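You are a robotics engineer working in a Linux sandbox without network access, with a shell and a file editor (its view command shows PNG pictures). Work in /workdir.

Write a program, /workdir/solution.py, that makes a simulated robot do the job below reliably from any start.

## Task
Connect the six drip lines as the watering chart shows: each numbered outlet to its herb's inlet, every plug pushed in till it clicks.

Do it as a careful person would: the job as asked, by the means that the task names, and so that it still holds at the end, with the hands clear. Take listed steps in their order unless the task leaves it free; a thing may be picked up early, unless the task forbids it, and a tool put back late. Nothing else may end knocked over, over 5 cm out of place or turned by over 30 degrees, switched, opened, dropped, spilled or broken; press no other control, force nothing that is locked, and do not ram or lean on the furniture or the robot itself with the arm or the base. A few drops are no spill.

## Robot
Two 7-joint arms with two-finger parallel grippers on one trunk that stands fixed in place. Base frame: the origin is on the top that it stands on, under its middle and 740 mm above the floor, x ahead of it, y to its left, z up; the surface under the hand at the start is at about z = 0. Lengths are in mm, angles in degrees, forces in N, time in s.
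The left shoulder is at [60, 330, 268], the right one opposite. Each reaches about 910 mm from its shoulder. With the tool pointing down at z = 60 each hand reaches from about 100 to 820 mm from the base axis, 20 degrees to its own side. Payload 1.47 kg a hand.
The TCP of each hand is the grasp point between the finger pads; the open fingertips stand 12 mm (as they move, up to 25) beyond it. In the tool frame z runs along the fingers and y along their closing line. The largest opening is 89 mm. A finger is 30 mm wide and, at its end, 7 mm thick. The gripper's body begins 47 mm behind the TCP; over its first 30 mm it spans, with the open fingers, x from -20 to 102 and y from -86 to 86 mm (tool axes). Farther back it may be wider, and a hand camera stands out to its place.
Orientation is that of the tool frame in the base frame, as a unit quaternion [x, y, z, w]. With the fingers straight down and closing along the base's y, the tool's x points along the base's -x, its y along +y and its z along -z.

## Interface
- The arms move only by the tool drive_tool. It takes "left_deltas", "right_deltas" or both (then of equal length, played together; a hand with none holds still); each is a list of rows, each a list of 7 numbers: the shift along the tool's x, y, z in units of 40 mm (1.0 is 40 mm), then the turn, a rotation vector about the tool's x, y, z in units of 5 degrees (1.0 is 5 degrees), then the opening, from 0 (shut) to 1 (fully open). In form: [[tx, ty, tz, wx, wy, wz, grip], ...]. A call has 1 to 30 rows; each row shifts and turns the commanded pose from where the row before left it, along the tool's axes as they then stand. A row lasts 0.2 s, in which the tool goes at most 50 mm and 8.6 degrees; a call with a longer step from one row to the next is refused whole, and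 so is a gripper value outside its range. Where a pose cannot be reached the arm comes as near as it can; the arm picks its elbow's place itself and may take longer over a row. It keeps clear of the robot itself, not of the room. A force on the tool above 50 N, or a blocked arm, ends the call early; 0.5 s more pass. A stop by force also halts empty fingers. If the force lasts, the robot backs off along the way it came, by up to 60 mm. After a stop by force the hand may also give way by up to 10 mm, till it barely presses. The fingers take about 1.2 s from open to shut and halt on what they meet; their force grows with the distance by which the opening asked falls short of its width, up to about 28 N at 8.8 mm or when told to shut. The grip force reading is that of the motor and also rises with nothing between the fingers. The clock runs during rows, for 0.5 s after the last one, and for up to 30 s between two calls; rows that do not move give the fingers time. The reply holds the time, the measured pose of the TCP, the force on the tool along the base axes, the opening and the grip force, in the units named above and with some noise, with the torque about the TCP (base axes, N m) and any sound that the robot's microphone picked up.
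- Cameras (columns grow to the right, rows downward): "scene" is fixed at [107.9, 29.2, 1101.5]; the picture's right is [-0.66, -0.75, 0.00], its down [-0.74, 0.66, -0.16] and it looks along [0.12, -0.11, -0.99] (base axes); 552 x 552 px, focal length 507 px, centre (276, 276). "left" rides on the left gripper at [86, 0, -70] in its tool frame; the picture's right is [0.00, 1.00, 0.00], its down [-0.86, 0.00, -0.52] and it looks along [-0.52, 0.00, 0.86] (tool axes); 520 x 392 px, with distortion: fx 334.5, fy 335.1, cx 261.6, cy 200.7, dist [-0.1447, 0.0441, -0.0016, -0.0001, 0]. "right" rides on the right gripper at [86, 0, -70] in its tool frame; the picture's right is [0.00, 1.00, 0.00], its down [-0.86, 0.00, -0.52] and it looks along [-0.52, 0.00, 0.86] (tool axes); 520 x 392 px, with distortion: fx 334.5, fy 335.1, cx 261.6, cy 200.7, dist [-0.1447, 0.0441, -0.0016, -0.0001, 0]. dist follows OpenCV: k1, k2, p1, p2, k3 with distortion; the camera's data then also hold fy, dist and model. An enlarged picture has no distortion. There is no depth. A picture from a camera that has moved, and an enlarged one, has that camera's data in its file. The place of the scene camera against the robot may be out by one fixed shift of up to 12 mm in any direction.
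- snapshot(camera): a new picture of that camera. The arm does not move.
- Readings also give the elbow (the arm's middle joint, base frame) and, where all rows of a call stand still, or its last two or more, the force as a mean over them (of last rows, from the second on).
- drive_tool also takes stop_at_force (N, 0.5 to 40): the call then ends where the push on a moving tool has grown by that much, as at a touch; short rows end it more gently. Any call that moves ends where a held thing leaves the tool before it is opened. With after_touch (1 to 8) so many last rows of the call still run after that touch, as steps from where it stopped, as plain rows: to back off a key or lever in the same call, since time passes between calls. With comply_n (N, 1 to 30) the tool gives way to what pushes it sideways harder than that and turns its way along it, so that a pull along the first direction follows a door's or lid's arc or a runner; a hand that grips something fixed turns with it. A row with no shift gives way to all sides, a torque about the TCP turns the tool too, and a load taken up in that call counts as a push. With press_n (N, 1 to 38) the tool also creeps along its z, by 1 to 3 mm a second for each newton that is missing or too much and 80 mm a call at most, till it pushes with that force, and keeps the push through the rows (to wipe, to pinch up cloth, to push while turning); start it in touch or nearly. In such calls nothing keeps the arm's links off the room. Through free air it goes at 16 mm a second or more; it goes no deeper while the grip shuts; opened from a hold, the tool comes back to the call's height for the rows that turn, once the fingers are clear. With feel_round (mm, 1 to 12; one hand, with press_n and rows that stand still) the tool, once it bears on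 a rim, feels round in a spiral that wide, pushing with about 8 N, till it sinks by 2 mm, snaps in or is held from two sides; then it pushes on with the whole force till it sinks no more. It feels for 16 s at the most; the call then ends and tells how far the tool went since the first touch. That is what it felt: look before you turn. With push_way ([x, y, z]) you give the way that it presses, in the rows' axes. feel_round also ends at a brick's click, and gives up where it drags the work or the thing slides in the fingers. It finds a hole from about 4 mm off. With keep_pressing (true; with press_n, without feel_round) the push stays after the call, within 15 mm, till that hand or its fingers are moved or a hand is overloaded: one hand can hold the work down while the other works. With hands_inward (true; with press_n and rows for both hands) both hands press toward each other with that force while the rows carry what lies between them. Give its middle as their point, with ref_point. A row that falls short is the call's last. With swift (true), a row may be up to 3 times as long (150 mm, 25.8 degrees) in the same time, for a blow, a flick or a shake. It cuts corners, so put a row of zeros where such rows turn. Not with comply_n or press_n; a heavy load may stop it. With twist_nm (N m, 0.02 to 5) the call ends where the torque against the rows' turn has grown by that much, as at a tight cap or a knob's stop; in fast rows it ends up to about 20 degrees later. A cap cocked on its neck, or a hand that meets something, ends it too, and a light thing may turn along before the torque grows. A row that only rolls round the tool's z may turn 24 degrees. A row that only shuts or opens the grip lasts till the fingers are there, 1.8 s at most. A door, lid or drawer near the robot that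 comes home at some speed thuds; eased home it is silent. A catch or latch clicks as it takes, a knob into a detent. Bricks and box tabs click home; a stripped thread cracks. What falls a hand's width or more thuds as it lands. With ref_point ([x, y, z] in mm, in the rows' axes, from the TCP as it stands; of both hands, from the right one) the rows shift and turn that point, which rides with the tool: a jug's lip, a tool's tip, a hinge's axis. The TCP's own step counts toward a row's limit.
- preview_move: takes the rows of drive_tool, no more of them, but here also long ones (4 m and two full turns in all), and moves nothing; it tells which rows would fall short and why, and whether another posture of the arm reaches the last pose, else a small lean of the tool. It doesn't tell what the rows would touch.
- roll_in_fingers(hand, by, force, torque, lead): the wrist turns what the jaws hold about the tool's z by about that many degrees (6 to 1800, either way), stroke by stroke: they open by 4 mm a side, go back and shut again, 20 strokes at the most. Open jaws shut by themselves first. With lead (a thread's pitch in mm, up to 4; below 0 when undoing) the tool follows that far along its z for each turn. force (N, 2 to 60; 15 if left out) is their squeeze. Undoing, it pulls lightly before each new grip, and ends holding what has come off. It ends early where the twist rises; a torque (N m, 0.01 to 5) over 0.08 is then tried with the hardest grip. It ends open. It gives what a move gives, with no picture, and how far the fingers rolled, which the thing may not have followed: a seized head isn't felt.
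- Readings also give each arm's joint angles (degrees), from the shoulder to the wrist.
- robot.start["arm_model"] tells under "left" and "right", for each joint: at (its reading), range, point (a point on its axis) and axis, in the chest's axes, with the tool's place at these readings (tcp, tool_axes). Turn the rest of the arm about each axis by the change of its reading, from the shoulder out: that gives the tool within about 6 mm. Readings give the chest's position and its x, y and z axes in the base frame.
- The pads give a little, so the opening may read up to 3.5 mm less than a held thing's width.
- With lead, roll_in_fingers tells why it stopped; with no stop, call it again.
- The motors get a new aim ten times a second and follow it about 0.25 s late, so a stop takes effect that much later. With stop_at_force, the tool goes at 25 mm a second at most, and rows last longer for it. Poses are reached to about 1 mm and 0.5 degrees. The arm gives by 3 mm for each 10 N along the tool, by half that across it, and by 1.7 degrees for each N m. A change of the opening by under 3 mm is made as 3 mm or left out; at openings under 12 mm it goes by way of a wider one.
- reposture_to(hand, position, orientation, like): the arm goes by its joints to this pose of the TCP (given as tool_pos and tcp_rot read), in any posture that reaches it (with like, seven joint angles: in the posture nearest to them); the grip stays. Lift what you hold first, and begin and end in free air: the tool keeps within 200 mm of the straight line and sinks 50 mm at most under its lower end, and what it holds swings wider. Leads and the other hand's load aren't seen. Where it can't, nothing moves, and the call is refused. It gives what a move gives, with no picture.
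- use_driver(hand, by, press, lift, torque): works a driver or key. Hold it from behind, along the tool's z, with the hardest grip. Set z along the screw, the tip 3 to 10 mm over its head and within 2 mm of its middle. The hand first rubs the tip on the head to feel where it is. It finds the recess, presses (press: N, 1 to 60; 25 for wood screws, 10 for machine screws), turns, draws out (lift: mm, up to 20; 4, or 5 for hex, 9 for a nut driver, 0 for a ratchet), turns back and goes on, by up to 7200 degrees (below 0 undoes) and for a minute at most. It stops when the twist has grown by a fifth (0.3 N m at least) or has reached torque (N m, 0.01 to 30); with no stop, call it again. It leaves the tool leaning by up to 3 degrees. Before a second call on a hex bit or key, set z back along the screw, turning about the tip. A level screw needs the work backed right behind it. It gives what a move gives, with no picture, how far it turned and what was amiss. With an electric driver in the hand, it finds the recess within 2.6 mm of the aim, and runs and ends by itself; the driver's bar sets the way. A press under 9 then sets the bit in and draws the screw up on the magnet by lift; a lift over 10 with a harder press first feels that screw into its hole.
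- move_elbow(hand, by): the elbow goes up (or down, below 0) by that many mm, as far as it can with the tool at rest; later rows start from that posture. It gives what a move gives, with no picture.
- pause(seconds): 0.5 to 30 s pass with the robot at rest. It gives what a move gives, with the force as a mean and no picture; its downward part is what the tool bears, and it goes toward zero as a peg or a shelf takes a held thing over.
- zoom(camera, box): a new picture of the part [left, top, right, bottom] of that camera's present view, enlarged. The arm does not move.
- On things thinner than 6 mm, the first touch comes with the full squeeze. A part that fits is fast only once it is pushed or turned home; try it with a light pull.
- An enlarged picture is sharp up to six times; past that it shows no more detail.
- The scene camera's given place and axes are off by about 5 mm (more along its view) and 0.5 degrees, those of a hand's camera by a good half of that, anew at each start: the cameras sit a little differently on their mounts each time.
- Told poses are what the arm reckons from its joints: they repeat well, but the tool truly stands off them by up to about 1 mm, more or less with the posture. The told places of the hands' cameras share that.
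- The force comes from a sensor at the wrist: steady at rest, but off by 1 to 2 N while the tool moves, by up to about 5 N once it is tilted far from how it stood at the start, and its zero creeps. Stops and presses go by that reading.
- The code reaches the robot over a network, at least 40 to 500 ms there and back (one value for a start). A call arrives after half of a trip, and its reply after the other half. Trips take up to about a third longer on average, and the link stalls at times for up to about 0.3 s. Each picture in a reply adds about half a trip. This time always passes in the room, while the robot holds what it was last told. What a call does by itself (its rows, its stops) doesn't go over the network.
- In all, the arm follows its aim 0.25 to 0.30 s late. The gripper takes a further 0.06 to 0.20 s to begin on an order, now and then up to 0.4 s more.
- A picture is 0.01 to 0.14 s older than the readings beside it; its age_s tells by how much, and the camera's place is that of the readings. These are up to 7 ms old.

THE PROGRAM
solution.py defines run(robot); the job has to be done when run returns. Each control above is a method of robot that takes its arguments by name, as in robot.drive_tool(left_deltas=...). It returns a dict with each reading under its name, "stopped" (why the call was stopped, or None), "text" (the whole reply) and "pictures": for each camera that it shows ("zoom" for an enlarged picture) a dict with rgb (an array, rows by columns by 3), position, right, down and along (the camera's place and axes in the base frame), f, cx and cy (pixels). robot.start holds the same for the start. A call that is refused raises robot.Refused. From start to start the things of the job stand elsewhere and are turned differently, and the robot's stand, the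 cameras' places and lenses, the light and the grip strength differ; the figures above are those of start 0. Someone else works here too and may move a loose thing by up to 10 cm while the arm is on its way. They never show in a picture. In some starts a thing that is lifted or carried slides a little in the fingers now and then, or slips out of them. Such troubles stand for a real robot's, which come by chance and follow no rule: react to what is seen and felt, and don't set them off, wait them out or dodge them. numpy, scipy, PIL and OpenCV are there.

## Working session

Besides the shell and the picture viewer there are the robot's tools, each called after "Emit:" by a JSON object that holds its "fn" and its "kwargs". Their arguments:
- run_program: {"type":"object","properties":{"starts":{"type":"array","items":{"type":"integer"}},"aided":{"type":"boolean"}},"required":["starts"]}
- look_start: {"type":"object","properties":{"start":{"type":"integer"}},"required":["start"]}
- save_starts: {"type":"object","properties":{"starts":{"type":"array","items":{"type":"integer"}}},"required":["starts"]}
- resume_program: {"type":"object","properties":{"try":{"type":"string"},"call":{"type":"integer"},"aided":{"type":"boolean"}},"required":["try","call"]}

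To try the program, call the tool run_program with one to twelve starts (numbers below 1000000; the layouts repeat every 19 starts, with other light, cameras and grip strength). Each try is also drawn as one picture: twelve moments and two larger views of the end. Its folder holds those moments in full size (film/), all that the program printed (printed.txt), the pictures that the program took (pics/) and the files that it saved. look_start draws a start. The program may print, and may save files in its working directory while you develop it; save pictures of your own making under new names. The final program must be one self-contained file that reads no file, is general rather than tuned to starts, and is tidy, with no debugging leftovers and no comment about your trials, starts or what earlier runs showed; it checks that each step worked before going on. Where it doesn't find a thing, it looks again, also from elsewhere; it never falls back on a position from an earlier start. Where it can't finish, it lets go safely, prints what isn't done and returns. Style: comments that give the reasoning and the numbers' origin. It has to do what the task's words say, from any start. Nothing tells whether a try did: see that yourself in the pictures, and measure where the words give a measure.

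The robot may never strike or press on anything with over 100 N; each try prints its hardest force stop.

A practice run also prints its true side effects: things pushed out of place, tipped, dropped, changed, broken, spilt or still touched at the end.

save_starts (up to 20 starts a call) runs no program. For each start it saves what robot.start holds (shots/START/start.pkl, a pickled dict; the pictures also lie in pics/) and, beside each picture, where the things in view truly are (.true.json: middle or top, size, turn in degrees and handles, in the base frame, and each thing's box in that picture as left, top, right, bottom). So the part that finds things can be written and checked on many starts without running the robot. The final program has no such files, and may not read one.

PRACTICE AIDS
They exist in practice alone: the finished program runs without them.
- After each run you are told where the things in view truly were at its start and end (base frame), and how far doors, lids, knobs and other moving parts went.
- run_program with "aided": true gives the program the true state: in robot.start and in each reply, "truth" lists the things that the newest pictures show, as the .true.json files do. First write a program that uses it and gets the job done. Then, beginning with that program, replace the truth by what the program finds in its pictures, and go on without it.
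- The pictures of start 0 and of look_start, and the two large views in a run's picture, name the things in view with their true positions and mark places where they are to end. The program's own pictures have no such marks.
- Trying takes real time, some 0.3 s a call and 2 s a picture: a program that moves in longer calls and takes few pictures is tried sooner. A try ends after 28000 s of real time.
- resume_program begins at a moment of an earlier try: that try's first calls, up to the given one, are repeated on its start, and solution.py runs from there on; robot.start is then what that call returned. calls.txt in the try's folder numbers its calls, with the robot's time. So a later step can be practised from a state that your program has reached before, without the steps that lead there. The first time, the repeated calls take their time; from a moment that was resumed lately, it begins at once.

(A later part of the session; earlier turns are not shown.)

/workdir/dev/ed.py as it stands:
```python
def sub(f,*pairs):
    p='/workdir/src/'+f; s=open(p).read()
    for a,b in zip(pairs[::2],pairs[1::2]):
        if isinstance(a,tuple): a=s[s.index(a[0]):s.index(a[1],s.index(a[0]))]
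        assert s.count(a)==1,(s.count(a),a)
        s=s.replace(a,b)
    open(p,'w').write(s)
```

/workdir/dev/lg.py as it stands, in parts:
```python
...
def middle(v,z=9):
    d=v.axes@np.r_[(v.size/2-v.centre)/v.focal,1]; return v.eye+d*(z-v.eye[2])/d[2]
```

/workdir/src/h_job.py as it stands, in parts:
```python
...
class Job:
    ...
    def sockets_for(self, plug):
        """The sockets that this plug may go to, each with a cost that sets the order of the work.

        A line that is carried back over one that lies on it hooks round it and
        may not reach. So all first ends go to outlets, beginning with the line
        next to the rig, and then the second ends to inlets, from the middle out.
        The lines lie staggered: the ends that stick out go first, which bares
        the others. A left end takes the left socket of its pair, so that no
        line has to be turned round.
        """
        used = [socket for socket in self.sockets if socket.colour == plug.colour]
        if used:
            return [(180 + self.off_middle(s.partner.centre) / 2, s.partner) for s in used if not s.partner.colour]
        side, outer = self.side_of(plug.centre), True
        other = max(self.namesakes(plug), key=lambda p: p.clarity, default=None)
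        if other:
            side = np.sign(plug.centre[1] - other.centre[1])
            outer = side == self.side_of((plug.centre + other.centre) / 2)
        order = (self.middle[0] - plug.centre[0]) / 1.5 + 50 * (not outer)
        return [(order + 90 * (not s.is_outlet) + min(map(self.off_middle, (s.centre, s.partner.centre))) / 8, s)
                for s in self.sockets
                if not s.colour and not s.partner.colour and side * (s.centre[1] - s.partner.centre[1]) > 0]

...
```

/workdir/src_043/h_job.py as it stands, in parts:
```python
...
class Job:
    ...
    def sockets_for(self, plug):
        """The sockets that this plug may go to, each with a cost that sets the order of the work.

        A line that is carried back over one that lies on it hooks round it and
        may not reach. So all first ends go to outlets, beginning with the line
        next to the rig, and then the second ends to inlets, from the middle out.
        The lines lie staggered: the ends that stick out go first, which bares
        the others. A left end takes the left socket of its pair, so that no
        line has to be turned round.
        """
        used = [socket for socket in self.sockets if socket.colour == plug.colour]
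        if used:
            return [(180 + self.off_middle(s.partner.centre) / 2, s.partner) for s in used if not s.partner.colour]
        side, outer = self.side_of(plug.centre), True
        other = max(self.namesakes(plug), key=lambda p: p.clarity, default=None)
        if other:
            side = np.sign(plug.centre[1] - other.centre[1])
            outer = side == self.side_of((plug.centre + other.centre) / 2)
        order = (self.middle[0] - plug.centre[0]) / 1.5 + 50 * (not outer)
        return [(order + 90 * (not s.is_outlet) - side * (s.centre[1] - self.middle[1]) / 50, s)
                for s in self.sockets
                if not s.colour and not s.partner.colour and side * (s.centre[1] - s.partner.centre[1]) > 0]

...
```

View /workdir/pics/a.png

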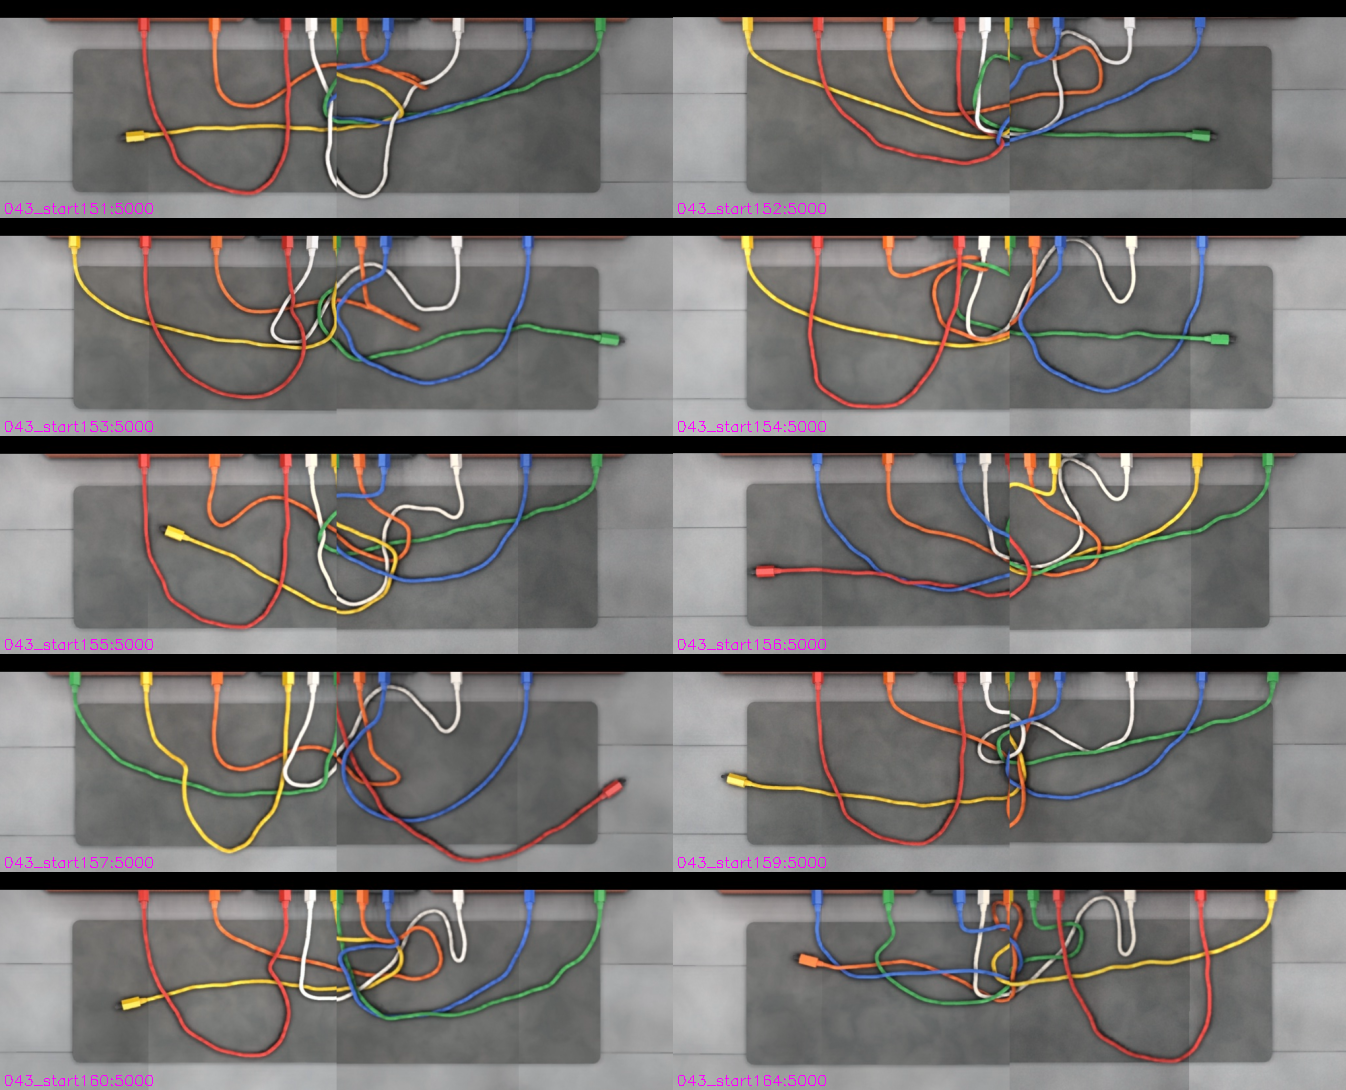

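```bash
cd /workdir && python3 - <<'E'
exec(open('/workdir/dev/ed.py').read())
sub('h_job.py','''        return [(order + 90 * (not s.is_outlet) - side * (s.centre[1] - self.middle[1]) / 50, s)''','''        return [(order + 90 * (not s.is_outlet) + min(map(self.off_middle, (s.centre, s.partner.centre))) / 8, s)''')
E
sh dev/build.sh; cat > dev/stat.py <<'E'
# dev/stat.py RUN ... : steps and setbacks per start
import glob,sys,re
for r in sys.argv[1:]:
    tot=[0,0]
    for d in sorted(glob.glob(f'/workdir/runs/{r}_start*'),key=lambda d:int(d.split('start')[1])%19):
        t=open(d+'/printed.txt').read(); s=int(d.split('start')[1])
        n=len(re.findall(r'STEP t=\d+ (?:shift|pull)',t)); m=t.count('Trying again')
        calls=len(open(d+'/calls.txt').read().splitlines())
        print(r,s,'layout',s%19,'extra',n,'setbacks',m,'calls',calls,'OK' if 'All six' in t else 'FAIL')
E
python3 dev/stat.py 039 040 043
```

```text
undefined set() set()
unused set()
long [] lines 1707
039 133 layout 0 extra 4 setbacks 2 calls 672 OK
039 134 layout 1 extra 5 setbacks 0 calls 612 OK
039 135 layout 2 extra 3 setbacks 1 calls 670 OK
039 136 layout 3 extra 3 setbacks 1 calls 594 OK
039 137 layout 4 extra 9 setbacks 1 calls 761 OK
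039 138 layout 5 extra 6 setbacks 4 calls 712 OK
039 120 layout 6 extra 7 setbacks 2 calls 807 OK
039 128 layout 14 extra 3 setbacks 0 calls 593 OK
039 129 layout 15 extra 6 setbacks 3 calls 843 OK
039 130 layout 16 extra 7 setbacks 3 calls 634 OK
039 131 layout 17 extra 7 setbacks 4 calls 807 OK
039 132 layout 18 extra 4 setbacks 0 calls 585 OK
040 139 layout 6 extra 0 setbacks 1 calls 776 OK
040 140 layout 7 extra 0 setbacks 2 calls 697 OK
040 141 layout 8 extra 0 setbacks 55 calls 1349 FAIL
040 142 layout 9 extra 0 setbacks 0 calls 592 OK
040 143 layout 10 extra 0 setbacks 0 calls 735 OK
040 144 layout 11 extra 0 setbacks 0 calls 698 OK
040 145 layout 12 extra 0 setbacks 1 calls 630 OK
040 146 layout 13 extra 0 setbacks 1 calls 811 OK
040 147 layout 14 extra 0 setbacks 0 calls 610 OK
040 148 layout 15 extra 0 setbacks 2 calls 727 OK
040 149 layout 16 extra 0 setbacks 6 calls 908 OK
040 150 layout 17 extra 0 setbacks 0 calls 569 OK
043 152 layout 0 extra 7 setbacks 2 calls 731 OK
043 153 layout 1 extra 8 setbacks 0 calls 689 OK
043 154 layout 2 extra 8 setbacks 3 calls 816 OK
043 155 layout 3 extra 4 setbacks 1 calls 614 OK
043 156 layout 4 extra 5 setbacks 2 calls 713 OK
043 157 layout 5 extra 9 setbacks 5 calls 734 OK
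043 159 layout 7 extra 4 setbacks 2 calls 714 OK
043 160 layout 8 extra 5 setbacks 0 calls 690 OK
043 164 layout 12 extra 12 setbacks 6 calls 757 OK
043 167 layout 15 extra 4 setbacks 1 calls 669 OK
043 168 layout 16 extra 34 setbacks 17 calls 1546 FAIL
043 151 layout 18 extra 3 setbacks 0 calls 580 OK
```

Emit:
{"fn": "run_program", "kwargs": {"starts": [168,141,151,152,153,154,157,164,129,131,138,120], "aided": true}}

```text
start 168: the program ran to its end; ended at 1127 s after 631 calls; force stops 0; side effects: none; picture: runs/044_start168/film.png
truly, at the start (base frame, mm): red drip line middle [203.0, -107.0, 5.0]; red plug middle [201.0, 200.0, 9.0], turned -105.0 degrees; red plug middle [204.0, -414.0, 9.0], turned -52.0 degrees; blue drip line middle [228.0, -25.0, 5.0]; blue plug middle [221.0, 283.0, 9.0], turned -137.0 degrees; blue plug middle [235.0, -332.0, 9.0], turned -60.0 degrees; yellow drip line middle [279.0, -98.0, 5.0]; yellow plug middle [274.0, 208.0, 9.0], turned -42.0 degrees; yellow plug middle [308.0, -402.0, 9.0], turned -85.0 degrees; green drip line middle [279.0, -6.0, 7.0]; green plug middle [285.0, 298.0, 9.0], turned -29.0 degrees; green plug middle [192.0, -290.0, 9.0], turned -122.0 degrees; orange drip line middle [326.0, -99.0, 5.0]; orange plug middle [319.0, 208.0, 9.0], turned -60.0 degrees; orange plug middle [332.0, -406.0, 9.0], turned -102.0 degrees; white drip line middle [350.0, -22.0, 5.0]
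truly, at the end (base frame, mm): red drip line middle [284.0, -18.0, 22.0]; red plug middle [428.0, 130.0, 42.0], turned -89.0 degrees; red plug middle [428.0, -114.0, 42.0], turned 9.0 degrees; blue drip line middle [288.0, 97.0, 20.0]; blue plug middle [428.0, 230.0, 42.0], turned -87.0 degrees; blue plug middle [428.0, 30.0, 42.0], turned -119.0 degrees; yellow drip line middle [342.0, 88.0, 28.0]; yellow plug middle [428.0, 329.0, 42.0], turned -132.0 degrees; yellow plug middle [428.0, -42.0, 42.0], turned 49.0 degrees; green drip line middle [322.0, -166.0, 26.0]; green plug middle [428.0, -150.0, 42.0], turned 24.0 degrees; green plug middle [428.0, -349.0, 42.0], turned -92.0 degrees; orange drip line middle [310.0, -106.0, 28.0]; orange plug middle [428.0, -6.0, 42.0], turned -21.0 degrees; orange plug middle [428.0, -250.0, 42.0], turned 91.0 degrees; white drip line middle [327.0, -221.0, 18.0]

start 141: the program ran to its end; ended at 1041 s after 592 calls; force stops 0; side effects: none; picture: runs/044_start141/film.png
truly, at the start (base frame, mm): red drip line middle [213.0, -107.0, 5.0]; red plug middle [206.0, 200.0, 9.0], turned -104.0 degrees; red plug middle [219.0, -414.0, 9.0], turned -44.0 degrees; blue drip line middle [243.0, -25.0, 5.0]; blue plug middle [240.0, 282.0, 9.0], turned -136.0 degrees; blue plug middle [246.0, -333.0, 9.0], turned -100.0 degrees; yellow drip line middle [276.0, -93.0, 5.0]; yellow plug middle [278.0, 215.0, 9.0], turned -44.0 degrees; yellow plug middle [273.0, -400.0, 9.0], turned -112.0 degrees; green drip line middle [318.0, -14.0, 5.0]; green plug middle [319.0, 293.0, 9.0], turned -77.0 degrees; green plug middle [317.0, -321.0, 9.0], turned -78.0 degrees; orange drip line middle [332.0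, -85.0, 5.0]; orange plug middle [334.0, 222.0, 9.0], turned -41.0 degrees; orange plug middle [330.0, -392.0, 9.0], turned -110.0 degrees; white drip line middle [370.0, -25.0, 5.0]
truly, at the end (base frame, mm): red drip line middle [277.0, 109.0, 18.0]; red plug middle [428.0, 230.0, 42.0], turned -1.0 degrees; red plug middle [428.0, 30.0, 42.0], turned -165.0 degrees; blue drip line middle [336.0, -167.0, 40.0]; blue plug middle [428.0, -150.0, 42.0], turned 126.0 degrees; blue plug middle [428.0, -350.0, 42.0], turned 89.0 degrees; yellow drip line middle [303.0, -43.0, 17.0]; yellow plug middle [428.0, 130.0, 42.0], turned -88.0 degrees; yellow plug middle [428.0, -114.0, 41.0], turned 108.0 degrees; green drip line middle [316.0, -136.0, 58.0]; green plug middle [428.0, -6.0, 42.0], turned -32.0 degrees; green plug middle [428.0, -250.0, 42.0], turned 130.0 degrees; orange drip line middle [369.0, 78.0, 29.0]; orange plug middle [428.0, 329.0, 42.0], turned -87.0 degrees; orange plug middle [428.0, -42.0, 42.0], turned 80.0 degrees; white drip line middle [371.0, -222.0, 29.0]

start 151: the program ran to its end; ended at 1525 s after 817 calls; force stops 0; side effects: none; picture: runs/044_start151/film.png
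truly, at the start (base frame, mm): red drip line middle [205.0, -195.0, 5.0]; red plug middle [205.0, 112.0, 9.0], turned -113.0 degrees; red plug middle [205.0, -502.0, 9.0], turned -46.0 degrees; blue drip line middle [246.0, -117.0, 5.0]; blue plug middle [252.0, 190.0, 9.0], turned -124.0 degrees; blue plug middle [240.0, -424.0, 9.0], turned -95.0 degrees; yellow drip line middle [266.0, -208.0, 5.0]; yellow plug middle [262.0, 98.0, 9.0], turned -43.0 degrees; yellow plug middle [276.0, -515.0, 9.0], turned -104.0 degrees; green drip line middle [311.0, -122.0, 5.0]; green plug middle [326.0, 184.0, 9.0], turned -73.0 degrees; green plug middle [295.0, -429.0, 9.0], turned -66.0 degrees; orange drip line middle [346.0, -206.0, 5.0]; orange plug middle [340.0, 101.0, 9.0], turned -22.0 degrees; orange plug middle [355.0, -513.0, 9.0], turned -94.0 degrees; white drip line middle [373.0, -127.0, 5.0]
truly, at the end (base frame, mm): red drip line middle [282.0, -65.0, 23.0]; red plug middle [428.0, 30.0, 42.0], turned 73.0 degrees; red plug middle [428.0, -214.0, 42.0], turned -115.0 degrees; blue drip line middle [336.0, -65.0, 30.0]; blue plug middle [428.0, 129.0, 42.0], turned -27.0 degrees; blue plug middle [428.0, -71.0, 42.0], turned -86.0 degrees; yellow drip line middle [312.0, -307.0, 20.0]; yellow plug middle [428.0, -250.0, 42.0], turned 70.0 degrees; yellow plug middle [428.0, -450.0, 42.0], turned -90.0 degrees; green drip line middle [328.0, -218.0, 29.0]; green plug middle [428.0, -106.0, 42.0], turned -90.0 degrees; green plug middle [428.0, -350.0, 42.0], turned -89.0 degrees; orange drip line middle [323.0, 0.0, 19.0]; orange plug middle [428.0, 229.0, 42.0], turned -87.0 degrees; orange plug middle [428.0, -142.0, 42.0], turned -172.0 degrees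; white drip line middle [341.0, -305.0, 32.0]

start 152: the program ran to its end; ended at 1032 s after 567 calls; force stops 0; side effects: none; picture: runs/044_start152/film.png
truly, at the start (base frame, mm): red drip line middle [236.0, -199.0, 5.0]; red plug middle [254.0, 107.0, 9.0], turned -3.0 degrees; red plug middle [223.0, -506.0, 9.0], turned -117.0 degrees; blue drip line middle [207.0, -108.0, 5.0]; blue plug middle [212.0, 199.0, 9.0], turned -57.0 degrees; blue plug middle [213.0, -414.0, 9.0], turned -117.0 degrees; yellow drip line middle [277.0, -196.0, 7.0]; yellow plug middle [271.0, 110.0, 9.0], turned 2.0 degrees; yellow plug middle [278.0, -503.0, 9.0], turned -177.0 degrees; green drip line middle [282.0, -135.0, 8.0]; green plug middle [288.0, 172.0, 9.0], turned -1.0 degrees; green plug middle [236.0, -437.0, 9.0], turned 169.0 degrees; orange drip line middle [335.0, -197.0, 5.0]; orange plug middle [328.0, 110.0, 9.0], turned -69.0 degrees; orange plug middle [342.0, -504.0, 9.0], turned -93.0 degrees; white drip line middle [348.0, -113.0, 5.0]
truly, at the end (base frame, mm): red drip line middle [284.0, 16.0, 23.0]; red plug middle [428.0, 130.0, 42.0], turned 91.0 degrees; red plug middle [428.0, -70.0, 42.0], turned 35.0 degrees; blue drip line middle [275.0, -344.0, 18.0]; blue plug middle [428.0, -250.0, 42.0], turned 17.0 degrees; blue plug middle [428.0, -450.0, 42.0], turned 112.0 degrees; yellow drip line middle [282.0, -113.0, 22.0]; yellow plug middle [428.0, 30.0, 42.0], turned -90.0 degrees; yellow plug middle [428.0, -214.0, 42.0], turned -90.0 degrees; green drip line middle [307.0, -188.0, 20.0]; green plug middle [428.0, -106.0, 42.0], turned -91.0 degrees; green plug middle [428.0, -350.0, 42.0], turned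 90.0 degrees; orange drip line middle [320.0, 6.0, 21.0]; orange plug middle [428.0, 230.0, 42.0], turned -90.0 degrees; orange plug middle [428.0, -142.0, 42.0], turned 177.0 degrees; white drip line middle [336.0, -316.0, 19.0]

start 153: the program ran to its end; ended at 1376 s after 815 calls; force stops 0; side effects: none; picture: runs/044_start153/film.png
truly, at the start (base frame, mm): red drip line middle [224.0, -111.0, 5.0]; red plug middle [213.0, 195.0, 9.0], turned -105.0 degrees; red plug middle [236.0, -418.0, 9.0], turned -56.0 degrees; blue drip line middle [224.0, -26.0, 6.0]; blue plug middle [237.0, 281.0, 9.0], turned -126.0 degrees; blue plug middle [217.0, -332.0, 9.0], turned -143.0 degrees; yellow drip line middle [267.0, -101.0, 5.0]; yellow plug middle [265.0, 206.0, 9.0], turned -41.0 degrees; yellow plug middle [270.0, -408.0, 9.0], turned -125.0 degrees; green drip line middle [303.0, -13.0, 5.0]; green plug middle [307.0, 293.0, 9.0], turned -55.0 degrees; green plug middle [255.0, -313.0, 9.0], turned -112.0 degrees; orange drip line middle [324.0, -109.0, 5.0]; orange plug middle [328.0, 198.0, 9.0], turned -42.0 degrees; orange plug middle [317.0, -416.0, 9.0], turned -97.0 degrees; white drip line middle [370.0, -26.0, 5.0]
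truly, at the end (base frame, mm): red drip line middle [314.0, -185.0, 24.0]; red plug middle [428.0, -150.0, 42.0], turned 104.0 degrees; red plug middle [428.0, -350.0, 43.0], turned 26.0 degrees; blue drip line middle [307.0, -105.0, 19.0]; blue plug middle [428.0, -6.0, 42.0], turned 89.0 degrees; blue plug middle [428.0, -250.0, 42.0], turned 92.0 degrees; yellow drip line middle [300.0, 69.0, 20.0]; yellow plug middle [428.0, 230.0, 42.0], turned -19.0 degrees; yellow plug middle [428.0, 30.0, 42.0], turned -165.0 degrees; green drip line middle [325.0, -1.0, 16.0]; green plug middle [428.0, 130.0, 42.0], turned 90.0 degrees; green plug middle [428.0, -114.0, 42.0], turned 74.0 degrees; orange drip line middle [347.0, 106.0, 22.0]; orange plug middle [428.0, 330.0, 42.0], turned 91.0 degrees; orange plug middle [428.0, -42.0, 43.0], turned -32.0 degrees; white drip line middle [355.0, -210.0, 19.0]

start 154: the program ran to its end; ended at 1876 s after 967 calls; force stops 1, the hardest at 59 N; side effects: none; picture: runs/044_start154/film.png
truly, at the start (base frame, mm): red drip line middle [205.0, -13.0, 5.0]; red plug middle [207.0, 294.0, 9.0], turned -98.0 degrees; red plug middle [203.0, -320.0, 9.0], turned -46.0 degrees; blue drip line middle [221.0, 69.0, 5.0]; blue plug middle [221.0, 376.0, 9.0], turned -133.0 degrees; blue plug middle [221.0, -238.0, 9.0], turned -97.0 degrees; yellow drip line middle [264.0, 0.0, 5.0]; yellow plug middle [265.0, 307.0, 9.0], turned -41.0 degrees; yellow plug middle [264.0, -307.0, 9.0], turned -113.0 degrees; green drip line middle [299.0, 55.0, 5.0]; green plug middle [297.0, 362.0, 9.0], turned -73.0 degrees; green plug middle [301.0, -252.0, 9.0], turned 89.0 degrees; orange drip line middle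 [346.0, -7.0, 6.0]; orange plug middle [334.0, 299.0, 9.0], turned -22.0 degrees; orange plug middle [369.0, -313.0, 9.0], turned -143.0 degrees; white drip line middle [344.0, 91.0, 6.0]
truly, at the end (base frame, mm): red drip line middle [276.0, -140.0, 17.0]; red plug middle [428.0, -50.0, 42.0], turned 15.0 degrees; red plug middle [428.0, -250.0, 41.0], turned 97.0 degrees; blue drip line middle [281.0, -6.0, 19.0]; blue plug middle [428.0, 94.0, 42.0], turned -66.0 degrees; blue plug middle [428.0, -150.0, 42.0], turned -141.0 degrees; yellow drip line middle [315.0, 155.0, 25.0]; yellow plug middle [428.0, 330.0, 42.0], turned -89.0 degrees; yellow plug middle [428.0, 130.0, 42.0], turned -134.0 degrees; green drip line middle [321.0, -125.0, 21.0]; green plug middle [428.0, 22.0, 42.0], turned 40.0 degrees; green plug middle [428.0, -350.0, 42.0], turned -90.0 degrees; orange drip line middle [310.0, 211.0, 21.0]; orange plug middle [428.0, 430.0, 43.0], turned -93.0 degrees; orange plug middle [428.0, 58.0, 42.0], turned -149.0 degrees; white drip line middle [333.0, 157.0, 14.0]

start 157: the program ran to its end; ended at 1233 s after 721 calls; force stops 0; side effects: none; picture: runs/044_start157/film.png
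truly, at the start (base frame, mm): red drip line middle [217.0, -195.0, 5.0]; red plug middle [217.0, 112.0, 9.0], turned -110.0 degrees; blue drip line middle [240.0, -123.0, 5.0]; blue plug middle [238.0, 184.0, 9.0], turned -125.0 degrees; blue plug middle [243.0, -430.0, 9.0], turned -108.0 degrees; yellow drip line middle [256.0, -190.0, 5.0]; yellow plug middle [260.0, 117.0, 9.0], turned -38.0 degrees; yellow plug middle [252.0, -497.0, 9.0], turned -112.0 degrees; green drip line middle [298.0, -182.0, 5.0]; green plug middle [301.0, 125.0, 9.0], turned -81.0 degrees; green plug middle [294.0, -489.0, 9.0], turned -74.0 degrees; orange drip line middle [338.0, -194.0, 5.0]; orange plug middle [341.0, 113.0, 9.0], turned 63.0 degrees; orange plug middle [343.0, -501.0, 9.0], turned 94.0 degrees; white drip line middle [363.0, -126.0, 5.0]; white plug middle [362.0, 181.0, 9.0], turned -79.0 degrees
truly, at the end (base frame, mm): red drip line middle [306.0, -282.0, 27.0]; red plug middle [405.0, -227.0, 29.0], turned 114.0 degrees; red plug middle [428.0, -450.0, 42.0], turned 92.0 degrees; blue drip line middle [298.0, -270.0, 21.0]; blue plug middle [428.0, -106.0, 42.0], turned -118.0 degrees; blue plug middle [428.0, -350.0, 42.0], turned -161.0 degrees; yellow drip line middle [316.0, -40.0, 22.0]; yellow plug middle [428.0, 130.0, 42.0], turned -89.0 degrees; yellow plug middle [428.0, -70.0, 42.0], turned -157.0 degrees; green drip line middle [319.0, -144.0, 20.0]; green plug middle [428.0, 30.0, 42.0], turned -90.0 degrees; green plug middle [428.0, -214.0, 42.0], turned -145.0 degrees; orange drip line middle [329.0, -3.0, 22.0]; orange plug middle [428.0, 230.0, 42.0], turned -90.0 degrees; orange plug middle [428.0, -142.0, 42.0], turned 10.0 degrees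; white drip line middle [308.0, -338.0, 20.0]

start 164: the program ran to its end; ended at 971 s after 550 calls; force stops 0; side effects: none; picture: runs/044_start164/film.png
truly, at the start (base frame, mm): red drip line middle [217.0, -108.0, 5.0]; red plug middle [197.0, 198.0, 9.0], turned -105.0 degrees; red plug middle [232.0, -415.0, 9.0], turned -32.0 degrees; blue drip line middle [239.0, -3.0, 7.0]; blue plug middle [210.0, 300.0, 9.0], turned -123.0 degrees; blue plug middle [347.0, -280.0, 9.0], turned -50.0 degrees; yellow drip line middle [261.0, -69.0, 5.0]; yellow plug middle [251.0, 238.0, 9.0], turned -43.0 degrees; yellow plug middle [271.0, -376.0, 9.0], turned -103.0 degrees; green drip line middle [299.0, -23.0, 5.0]; green plug middle [295.0, 284.0, 9.0], turned -72.0 degrees; green plug middle [295.0, -330.0, 9.0], turned -74.0 degrees; orange drip line middle [323.0, -102.0, 5.0]; orange plug middle [342.0, 205.0, 9.0], turned -50.0 degrees; orange plug middle [304.0, -408.0, 9.0], turned -93.0 degrees; white drip line middle [367.0, -25.0, 5.0]
truly, at the end (base frame, mm): red drip line middle [277.0, -258.0, 20.0]; red plug middle [428.0, -150.0, 42.0], turned -5.0 degrees; red plug middle [428.0, -350.0, 42.0], turned 44.0 degrees; blue drip line middle [319.0, -58.0, 21.0]; blue plug middle [428.0, -6.0, 42.0], turned -129.0 degrees; blue plug middle [428.0, -250.0, 42.0], turned -142.0 degrees; yellow drip line middle [328.0, 54.0, 24.0]; yellow plug middle [428.0, 230.0, 42.0], turned -88.0 degrees; yellow plug middle [428.0, 30.0, 42.0], turned 132.0 degrees; green drip line middle [343.0, 91.0, 22.0]; green plug middle [428.0, 329.0, 42.0], turned 92.0 degrees; green plug middle [428.0, -42.0, 42.0], turned 77.0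 degrees; orange drip line middle [357.0, -51.0, 18.0]; orange plug middle [428.0, 130.0, 42.0], turned 90.0 degrees; orange plug middle [428.0, -114.0, 42.0], turned 76.0 degrees; white drip line middle [348.0, -209.0, 25.0]

start 129: the program ran to its end; ended at 1499 s after 750 calls; force stops 0; side effects: none; picture: runs/044_start129/film.png
truly, at the start (base frame, mm): red drip line middle [205.0, 24.0, 5.0]; red plug middle [205.0, -284.0, 9.0], turned 87.0 degrees; blue drip line middle [238.0, 75.0, 5.0]; blue plug middle [238.0, -232.0, 9.0], turned -38.0 degrees; yellow drip line middle [279.0, -12.0, 5.0]; yellow plug middle [300.0, -318.0, 9.0], turned -75.0 degrees; green drip line middle [291.0, 51.0, 7.0]; green plug middle [298.0, 355.0, 9.0], turned -69.0 degrees; green plug middle [206.0, -234.0, 17.0], turned 116.0 degrees; orange drip line middle [347.0, -5.0, 5.0]; orange plug middle [334.0, 302.0, 9.0], turned 67.0 degrees; orange plug middle [362.0, -312.0, 9.0], turned -90.0 degrees; white drip line middle [359.0, 67.0, 7.0]; white plug middle [366.0, 374.0, 9.0], turned -143.0 degrees; white plug middle [334.0, -239.0, 9.0], turned -99.0 degrees; centre rod middle [220.0, 734.0, 97.0], turned -90.0 degrees
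truly, at the end (base frame, mm): red drip line middle [276.0, 215.0, 19.0]; red plug middle [428.0, 330.0, 42.0], turned -10.0 degrees; red plug middle [428.0, 130.0, 42.0], turned -113.0 degrees; blue drip line middle [312.0, -88.0, 24.0]; blue plug middle [428.0, -50.0, 42.0], turned 93.0 degrees; blue plug middle [428.0, -250.0, 42.0], turned 93.0 degrees; yellow drip line middle [315.0, 51.0, 20.0]; yellow plug middle [428.0, 230.0, 42.0], turned 91.0 degrees; yellow plug middle [428.0, -14.0, 42.0], turned 108.0 degrees; green drip line middle [304.0, 4.0, 18.0]; green plug middle [428.0, 94.0, 42.0], turned 3.0 degrees; green plug middle [428.0, -150.0, 42.0], turned -89.0 degrees; orange drip line middle [321.0, 206.0, 22.0]; orange plug middle [428.0, 430.0, 42.0], turned -90.0 degrees; orange plug middle [428.0, 58.0, 42.0], turned 89.0 degrees; white drip line middle [337.0, -123.0, 18.0]

start 131: the program ran to its end; ended at 1633 s after 857 calls; force stops 0; side effects: none; picture: runs/044_start131/film.png
truly, at the start (base frame, mm): red drip line middle [203.0, -53.0, 5.0]; red plug middle [203.0, 254.0, 9.0], turned -105.0 degrees; red plug middle [204.0, -360.0, 9.0], turned -45.0 degrees; blue drip line middle [239.0, -23.0, 5.0]; blue plug middle [238.0, 284.0, 9.0], turned -136.0 degrees; blue plug middle [239.0, -330.0, 9.0], turned -100.0 degrees; yellow drip line middle [268.0, -108.0, 5.0]; yellow plug middle [269.0, 199.0, 9.0], turned -44.0 degrees; yellow plug middle [268.0, -415.0, 9.0], turned -112.0 degrees; green drip line middle [323.0, -28.0, 5.0]; green plug middle [330.0, 279.0, 9.0], turned -74.0 degrees; green plug middle [315.0, -335.0, 9.0], turned -75.0 degrees; orange drip line middle [351.0, -111.0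, 5.0]; orange plug middle [340.0, 196.0, 9.0], turned -40.0 degrees; orange plug middle [364.0, -418.0, 9.0], turned -157.0 degrees; white drip line middle [370.0, -25.0, 5.0]
truly, at the end (base frame, mm): red drip line middle [312.0, 66.0, 24.0]; red plug middle [427.0, 229.0, 42.0], turned 91.0 degrees; red plug middle [428.0, 30.0, 42.0], turned 73.0 degrees; blue drip line middle [335.0, -165.0, 27.0]; blue plug middle [428.0, -150.0, 42.0], turned 120.0 degrees; blue plug middle [428.0, -350.0, 42.0], turned -173.0 degrees; yellow drip line middle [324.0, -64.0, 22.0]; yellow plug middle [428.0, 130.0, 42.0], turned -88.0 degrees; yellow plug middle [428.0, -115.0, 42.0], turned 151.0 degrees; green drip line middle [279.0, -119.0, 18.0]; green plug middle [428.0, -6.0, 42.0], turned -12.0 degrees; green plug middle [428.0, -250.0, 42.0], turned -135.0 degrees; orange drip line middle [344.0, 89.0, 25.0]; orange plug middle [428.0, 330.0, 42.0], turned -88.0 degrees; orange plug middle [428.0, -42.0, 42.0], turned 92.0 degrees; white drip line middle [318.0, -224.0, 27.0]

start 138: the program ran to its end; ended at 1537 s after 784 calls; force stops 0; side effects: none; picture: runs/044_start138/film.png
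truly, at the start (base frame, mm): red drip line middle [217.0, -195.0, 5.0]; red plug middle [217.0, 112.0, 9.0], turned -110.0 degrees; red plug middle [217.0, -502.0, 9.0], turned -45.0 degrees; blue drip line middle [240.0, -123.0, 5.0]; blue plug middle [238.0, 184.0, 9.0], turned -125.0 degrees; blue plug middle [243.0, -430.0, 9.0], turned -108.0 degrees; yellow drip line middle [256.0, -190.0, 5.0]; yellow plug middle [260.0, 117.0, 9.0], turned -38.0 degrees; yellow plug middle [252.0, -497.0, 9.0], turned -112.0 degrees; green drip line middle [298.0, -182.0, 5.0]; green plug middle [301.0, 125.0, 9.0], turned -81.0 degrees; green plug middle [294.0, -489.0, 9.0], turned -74.0 degrees; orange drip line middle [338.0, -194.0, 5.0]; orange plug middle [341.0, 113.0, 9.0], turned 63.0 degrees; orange plug middle [343.0, -501.0, 9.0], turned 94.0 degrees; white drip line middle [363.0, -126.0, 5.0]
truly, at the end (base frame, mm): red drip line middle [309.0, -290.0, 25.0]; red plug middle [428.0, -250.0, 42.0], turned 98.0 degrees; red plug middle [428.0, -450.0, 42.0], turned 90.0 degrees; blue drip line middle [324.0, -211.0, 19.0]; blue plug middle [428.0, -106.0, 42.0], turned 102.0 degrees; blue plug middle [428.0, -350.0, 42.0], turned -91.0 degrees; yellow drip line middle [308.0, -31.0, 19.0]; yellow plug middle [428.0, 130.0, 42.0], turned -9.0 degrees; yellow plug middle [428.0, -70.0, 42.0], turned 155.0 degrees; green drip line middle [317.0, -144.0, 18.0]; green plug middle [428.0, 30.0, 42.0], turned -12.0 degrees; green plug middle [428.0, -214.0, 42.0], turned 126.0 degrees; orange drip line middle [344.0, -14.0, 26.0]; orange plug middle [428.0, 230.0, 42.0], turned -89.0 degrees; orange plug middle [428.0, -142.0, 42.0], turned 54.0 degrees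; white drip line middle [346.0, -311.0, 28.0]

start 120: the program ran to its end; ended at 1124 s after 645 calls; force stops 0; side effects: none; picture: runs/044_start120/film.png
truly, at the start (base frame, mm): red drip line middle [205.0, 5.0, 5.0]; red plug middle [205.0, 312.0, 9.0], turned -113.0 degrees; red plug middle [205.0, -302.0, 9.0], turned -46.0 degrees; blue drip line middle [228.0, 92.0, 5.0]; blue plug middle [236.0, 399.0, 9.0], turned -141.0 degrees; blue plug middle [220.0, -215.0, 9.0], turned -97.0 degrees; yellow drip line middle [266.0, -12.0, 5.0]; yellow plug middle [279.0, 295.0, 9.0], turned -43.0 degrees; yellow plug middle [254.0, -319.0, 9.0], turned -112.0 degrees; green drip line middle [301.0, 66.0, 5.0]; green plug middle [306.0, 373.0, 9.0], turned -77.0 degrees; green plug middle [296.0, -241.0, 9.0], turned -79.0 degrees; orange drip line middle [330.0, -5.0, 5.0]; orange plug middle [321.0, 302.0, 9.0], turned -39.0 degrees; orange plug middle [340.0, -312.0, 9.0], turned -108.0 degrees; white drip line middle [359.0, 62.0, 5.0]
truly, at the end (base frame, mm): red drip line middle [276.0, 211.0, 18.0]; red plug middle [428.0, 330.0, 42.0], turned 0.0 degrees; red plug middle [428.0, 130.0, 42.0], turned -91.0 degrees; blue drip line middle [309.0, -81.0, 27.0]; blue plug middle [428.0, -50.0, 42.0], turned 175.0 degrees; blue plug middle [428.0, -250.0, 43.0], turned -22.0 degrees; yellow drip line middle [304.0, 48.0, 21.0]; yellow plug middle [428.0, 230.0, 42.0], turned -89.0 degrees; yellow plug middle [428.0, -14.0, 42.0], turned -160.0 degrees; green drip line middle [280.0, -27.0, 21.0]; green plug middle [428.0, 94.0, 41.0], turned -5.0 degrees; green plug middle [428.0, -150.0, 42.0], turned 160.0 degrees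; orange drip line middle [360.0, 193.0, 21.0]; orange plug middle [428.0, 429.0, 42.0], turned 92.0 degrees; orange plug middle [428.0, 58.0, 42.0], turned 45.0 degrees; white drip line middle [358.0, -109.0, 18.0]
```

```bash
cd /workdir; python3 dev/stat.py 044; for s in 157 154; do echo == $s; grep -E "STEP|Trying|Looking|Stopped|done|All six|Error|pop|touched|lodged|thud" runs/044_start$s/printed.txt | cut -c1-150; done; grep -E "seated\?" runs/044_start157/printed.txt | tail -14 | cut -c1-150
```

```text
044 152 layout 0 extra 3 setbacks 0 calls 567 OK
044 153 layout 1 extra 11 setbacks 3 calls 815 OK
044 154 layout 2 extra 9 setbacks 6 calls 967 OK
044 157 layout 5 extra 19 setbacks 17 calls 721 FAIL
044 138 layout 5 extra 8 setbacks 3 calls 784 OK
044 120 layout 6 extra 4 setbacks 0 calls 645 OK
044 141 layout 8 extra 3 setbacks 0 calls 592 OK
044 164 layout 12 extra 3 setbacks 2 calls 550 OK
044 129 layout 15 extra 7 setbacks 1 calls 750 OK
044 168 layout 16 extra 5 setbacks 0 calls 631 OK
044 131 layout 17 extra 8 setbacks 5 calls 857 OK
044 151 layout 18 extra 10 setbacks 3 calls 817 OK
== 157
[33] STEP t=66 connect white [360. 179.   9.] ('outlet 4 from the left', 'left', False) 0 7.0
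[72] STEP t=139 shift white [ 431. -560.    9.] ('inlet 6 from the left', 'right', False) 80 12
[80] Trying again: the fingers came down on a plug.
[89] STEP t=170 pull white [ 431. -560.    9.] ('inlet 6 from the left', None, False) 0 7.0
[107] STEP t=210 pull white [ 425. -533.    9.] ('inlet 6 from the left', None, False) 0 7.0
[125] STEP t=251 connect orange [ 343. -498.    9.] ('outlet 3 from the left', 'right', False) 0 7.0
[161] STEP t=318 connect green [ 295. -484.    9.] ('outlet 5 from the left', 'right', False) 0 7.0
[198] STEP t=384 connect yellow [ 254. -494.    9.] ('outlet 1 from the left', 'right', False) 0 7.0
[233] STEP t=453 shift blue [236. 181.   9.] ('outlet 2 from the left', 'left', True) -90 12
[267] STEP t=514 connect blue [252. 241.   9.] ('outlet 2 from the left', 'left', False) 0 7.0
[304] STEP t=583 connect red [216. 109.   9.] ('outlet 6 from the left', 'left', False) 0 7.0
[327] lodged? [-6.4  3.5 -0.5]
[332] touched [ 4.5 -0.6  0.2] [-0.5  0.2 -0.6] True
[351] Trying again: the red plug did not stay in outlet 6 from the left.
[360] STEP t=682 pull red [ 411. -213.    9.] ('outlet 6 from the left', None, False) 0 7.0
[360] Trying again: the fingers fit nowhere round the red line.
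[366] STEP t=689 pull red [ 411. -213.    9.] ('outlet 6 from the left', None, False) 0 7.0
[366] Trying again: the fingers fit nowhere round the red line.
[374] STEP t=700 pull red [ 411. -214.    9.] ('outlet 6 from the left', None, False) 0 7.0
[374] Trying again: the fingers fit nowhere round the red line.
[382] STEP t=712 pull red [ 411. -214.    9.] ('outlet 6 from the left', None, False) 0 7.0
[382] Trying again: the fingers fit nowhere round the red line.
[390] STEP t=724 pull red [ 411. -214.    9.] ('outlet 6 from the left', None, False) 0 7.0
[390] Trying again: the fingers fit nowhere round the red line.
[398] STEP t=736 pull red [ 411. -214.    9.] ('outlet 6 from the left', None, False) 0 7.0
[398] Trying again: the fingers fit nowhere round the red line.
[406] STEP t=748 connect blue [ 252. -469.    9.] ('inlet 4 from the left', 'right', False) 0 7.0
[442] STEP t=805 connect green [291. 129.   9.] ('inlet 3 from the left', 'left', False) 0 7.0
[477] STEP t=861 connect red [ 219. -494.    9.] ('inlet 5 from the left', 'right', True) 0 7.0
[514] lodged? [-5.9  2.8 -2.3]
[519] touched [ 4.5 -0.4 -0.1] [-1.5 -0.7  0.2] True
[551] STEP t=975 connect yellow [260. 177.   9.] ('inlet 2 from the left', 'left', False) 0 7.0
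[587] STEP t=1031 connect white [ 241. -627.    9.] ('inlet 6 from the left', 'right', False) 0 7.0
[622] STEP t=1087 connect orange [323. 143.   9.] ('inlet 1 from the left', 'left', False) 0 7.0
[658] STEP t=1142 pull red [ 412. -214.    9.] ('outlet 6 from the left', None, False) 0 7.0
[658] Trying again: the fingers fit nowhere round the red line.
[664] STEP t=1149 pull red [ 412. -214.    9.] ('outlet 6 from the left', None, False) 0 7.0
[664] Trying again: the fingers fit nowhere round the red line.
[672] STEP t=1161 pull red [ 411. -214.    9.] ('outlet 6 from the left', None, False) 0 7.0
[672] Trying again: the fingers fit nowhere round the red line.
[680] STEP t=1172 pull red [ 411. -214.    9.] ('outlet 6 from the left', None, False) 0 7.0
[680] Trying again: the fingers fit nowhere round the red line.
[688] STEP t=1184 pull red [ 412. -214.    9.] ('outlet 6 from the left', None, False) 0 7.0
[688] Trying again: the fingers fit nowhere round the red line.
[696] STEP t=1195 pull red [ 412. -214.    9.] ('outlet 6 from the left', None, False) 0 7.0
[696] Trying again: the fingers fit nowhere round the red line.
[704] STEP t=1207 pull red [ 412. -214.    9.] ('outlet 6 from the left', None, False) 0 7.0
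[704] Trying again: the fingers fit nowhere round the red line.
[712] STEP t=1218 pull red [ 411. -214.    9.] ('outlet 6 from the left', None, False) 0 7.0
[712] Trying again: the fingers fit nowhere round the red line.
[720] STEP t=1229 pull red [ 412. -214.    9.] ('outlet 6 from the left', None, False) 0 7.0
[720] Trying again: the fingers fit nowhere round the red line.
[721] Not done: no plug is home in outlet 6 from the left.
== 154
[31] STEP t=61 connect orange [ 370. -314.    9.] ('outlet 3 from the left', 'right', False) 0 7.0
[67] STEP t=137 pull white [349. 396.   9.] ('outlet 4 from the left', None, False) 0 7.0
[84] STEP t=175 shift white [346. 444.   9.] ('outlet 4 from the left', 'left', False) 180 7.0
[106] STEP t=224 connect white [ 321. -129.    9.] ('outlet 5 from the left', 'right', False) 0 7.0
[143] STEP t=289 shift orange [335. 394.   9.] ('inlet 1 from the left', 'left', False) 180 7.0
[165] STEP t=340 connect green [298. 361.   9.] ('outlet 4 from the left', 'left', False) 0 7.0
[200] STEP t=411 connect yellow [ 265. -308.    9.] ('outlet 1 from the left', 'right', False) 0 7.0
[237] STEP t=488 connect blue [222. 375.   9.] ('outlet 2 from the left', 'left', True) 0 7.0
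[271] Trying again: the fingers find no room at the blue plug.
[286] STEP t=571 shift blue [222. 375.   9.] ('outlet 2 from the left', 'left', True) 0 7.0
[321] STEP t=637 connect blue [ 221. -115.    9.] ('inlet 4 from the left', 'right', False) 0 7.0
[344] Trying again: the right arm was held up.
[351] STEP t=697 shift blue [ 227. -122.    9.] ('inlet 4 from the left', 'right', True) 180 7.0
[386] STEP t=770 shift blue [231. 454.   9.] ('outlet 2 from the left', 'left', True) -90 12
[420] STEP t=836 connect blue [ 258. -119.    9.] ('inlet 4 from the left', 'right', False) 0 7.0
[435] Trying again: the right arm was held up.
[442] STEP t=882 connect blue [ 239. -140.    9.] ('inlet 4 from the left', 'right', False) 0 7.0
[479] STEP t=948 connect blue [238. 380.   9.] ('outlet 2 from the left', 'left', True) 0 7.0
[513] Trying again: the fingers find no room at the blue plug.
[529] STEP t=1032 connect red [208. 292.   9.] ('outlet 6 from the left', 'left', True) 0 7.0
[579] STEP t=1131 shift blue [239. 380.   9.] ('outlet 2 from the left', 'left', False) 90 12
[600] STEP t=1172 connect blue [207. 396.   9.] ('outlet 2 from the left', 'left', True) 0 7.0
[649] STEP t=1268 connect white [342. 494.   9.] ('inlet 3 from the left', 'left', False) 0 7.0
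[685] STEP t=1337 connect yellow [273. 333.   9.] ('inlet 2 from the left', 'left', False) 0 7.0
[722] STEP t=1401 connect red [ 198. -387.    9.] ('inlet 5 from the left', 'right', True) 0 7.0
[777] STEP t=1510 connect orange [254. 454.   9.] ('inlet 1 from the left', 'left', False) 0 7.0
[797] Trying again: the orange plug sits badly in the fingers.
[804] STEP t=1563 connect orange [260. 461.   9.] ('inlet 1 from the left', 'left', True) 0 7.0
[822] Trying again: the orange plug has slipped out of the fingers.
[837] STEP t=1621 pull green [ 294. -254.    9.] ('inlet 6 from the left', None, False) 0 7.0
[854] STEP t=1663 connect green [ 303. -300.    9.] ('inlet 6 from the left', 'right', False) 0 7.0
[876] lodged? [-4.2  4.8 -1. ]
[881] touched [3.1 0.4 0.1] [ 1.4 -0.3 -1.5] True
[906] STEP t=1751 shift orange [262. 459.   9.] ('inlet 1 from the left', 'left', False) 180 7.0
[927] STEP t=1795 connect orange [291. 481.   9.] ('inlet 1 from the left', 'left', False) 0 7.0
[967] All six lines are connected as the chart shows.
[65] seated? outlet 4 from the left white [ 1.2 -0.3 -0.8] clarity 4.02 gap -0.6 0.6 edge 2.6
[154] seated? outlet 3 from the left orange [0.4 0.  1.3] clarity 3.19 gap -2.1 0.0 edge 0.7
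[191] seated? outlet 5 from the left green [ 2.  -0.3 -0.8] clarity 2.66 gap -0.9 0.4 edge 2.5
[226] seated? outlet 1 from the left yellow [ 0.5 -0.   1.1] clarity 3.48 gap -2.3 0.0 edge 0.4
[297] seated? outlet 2 from the left blue [ 2.   0.2 -1.5] clarity 3.20 gap -0.6 0.4 edge 2.5
[330] seated? outlet 6 from the left red [-6.5  2.4  3.3] clarity 3.33 gap 5.2 7.4 edge 1.7
[435] seated? inlet 4 from the left blue [ 1.5 -0.4 -1.2] clarity 3.14 gap -0.4 0.5 edge 2.3
[470] seated? inlet 3 from the left green [ 2.5  0.1 -1.5] clarity 2.88 gap -1.3 0.0 edge 2.3
[517] seated? inlet 5 from the left red [-2.8  0.1 -2.5] clarity 3.08 gap 4.3 5.4 edge 2.3
[538] seated? inlet 5 from the left red [ 1.8  0.1 -0.9] clarity 2.85 gap -1.0 0.3 edge 2.2
[580] seated? inlet 2 from the left yellow [ 0.5 -0.2 -1.3] clarity 3.59 gap 0.3 0.4 edge 2.2
[615] seated? inlet 6 from the left white [ 2.2 -0.3 -1.5] clarity 3.87 gap -0.8 0.4 edge 2.3
[651] seated? inlet 1 from the left orange [ 0.9 -0.1 -0.8] clarity 3.23 gap -0.3 0.6 edge 2.1
```

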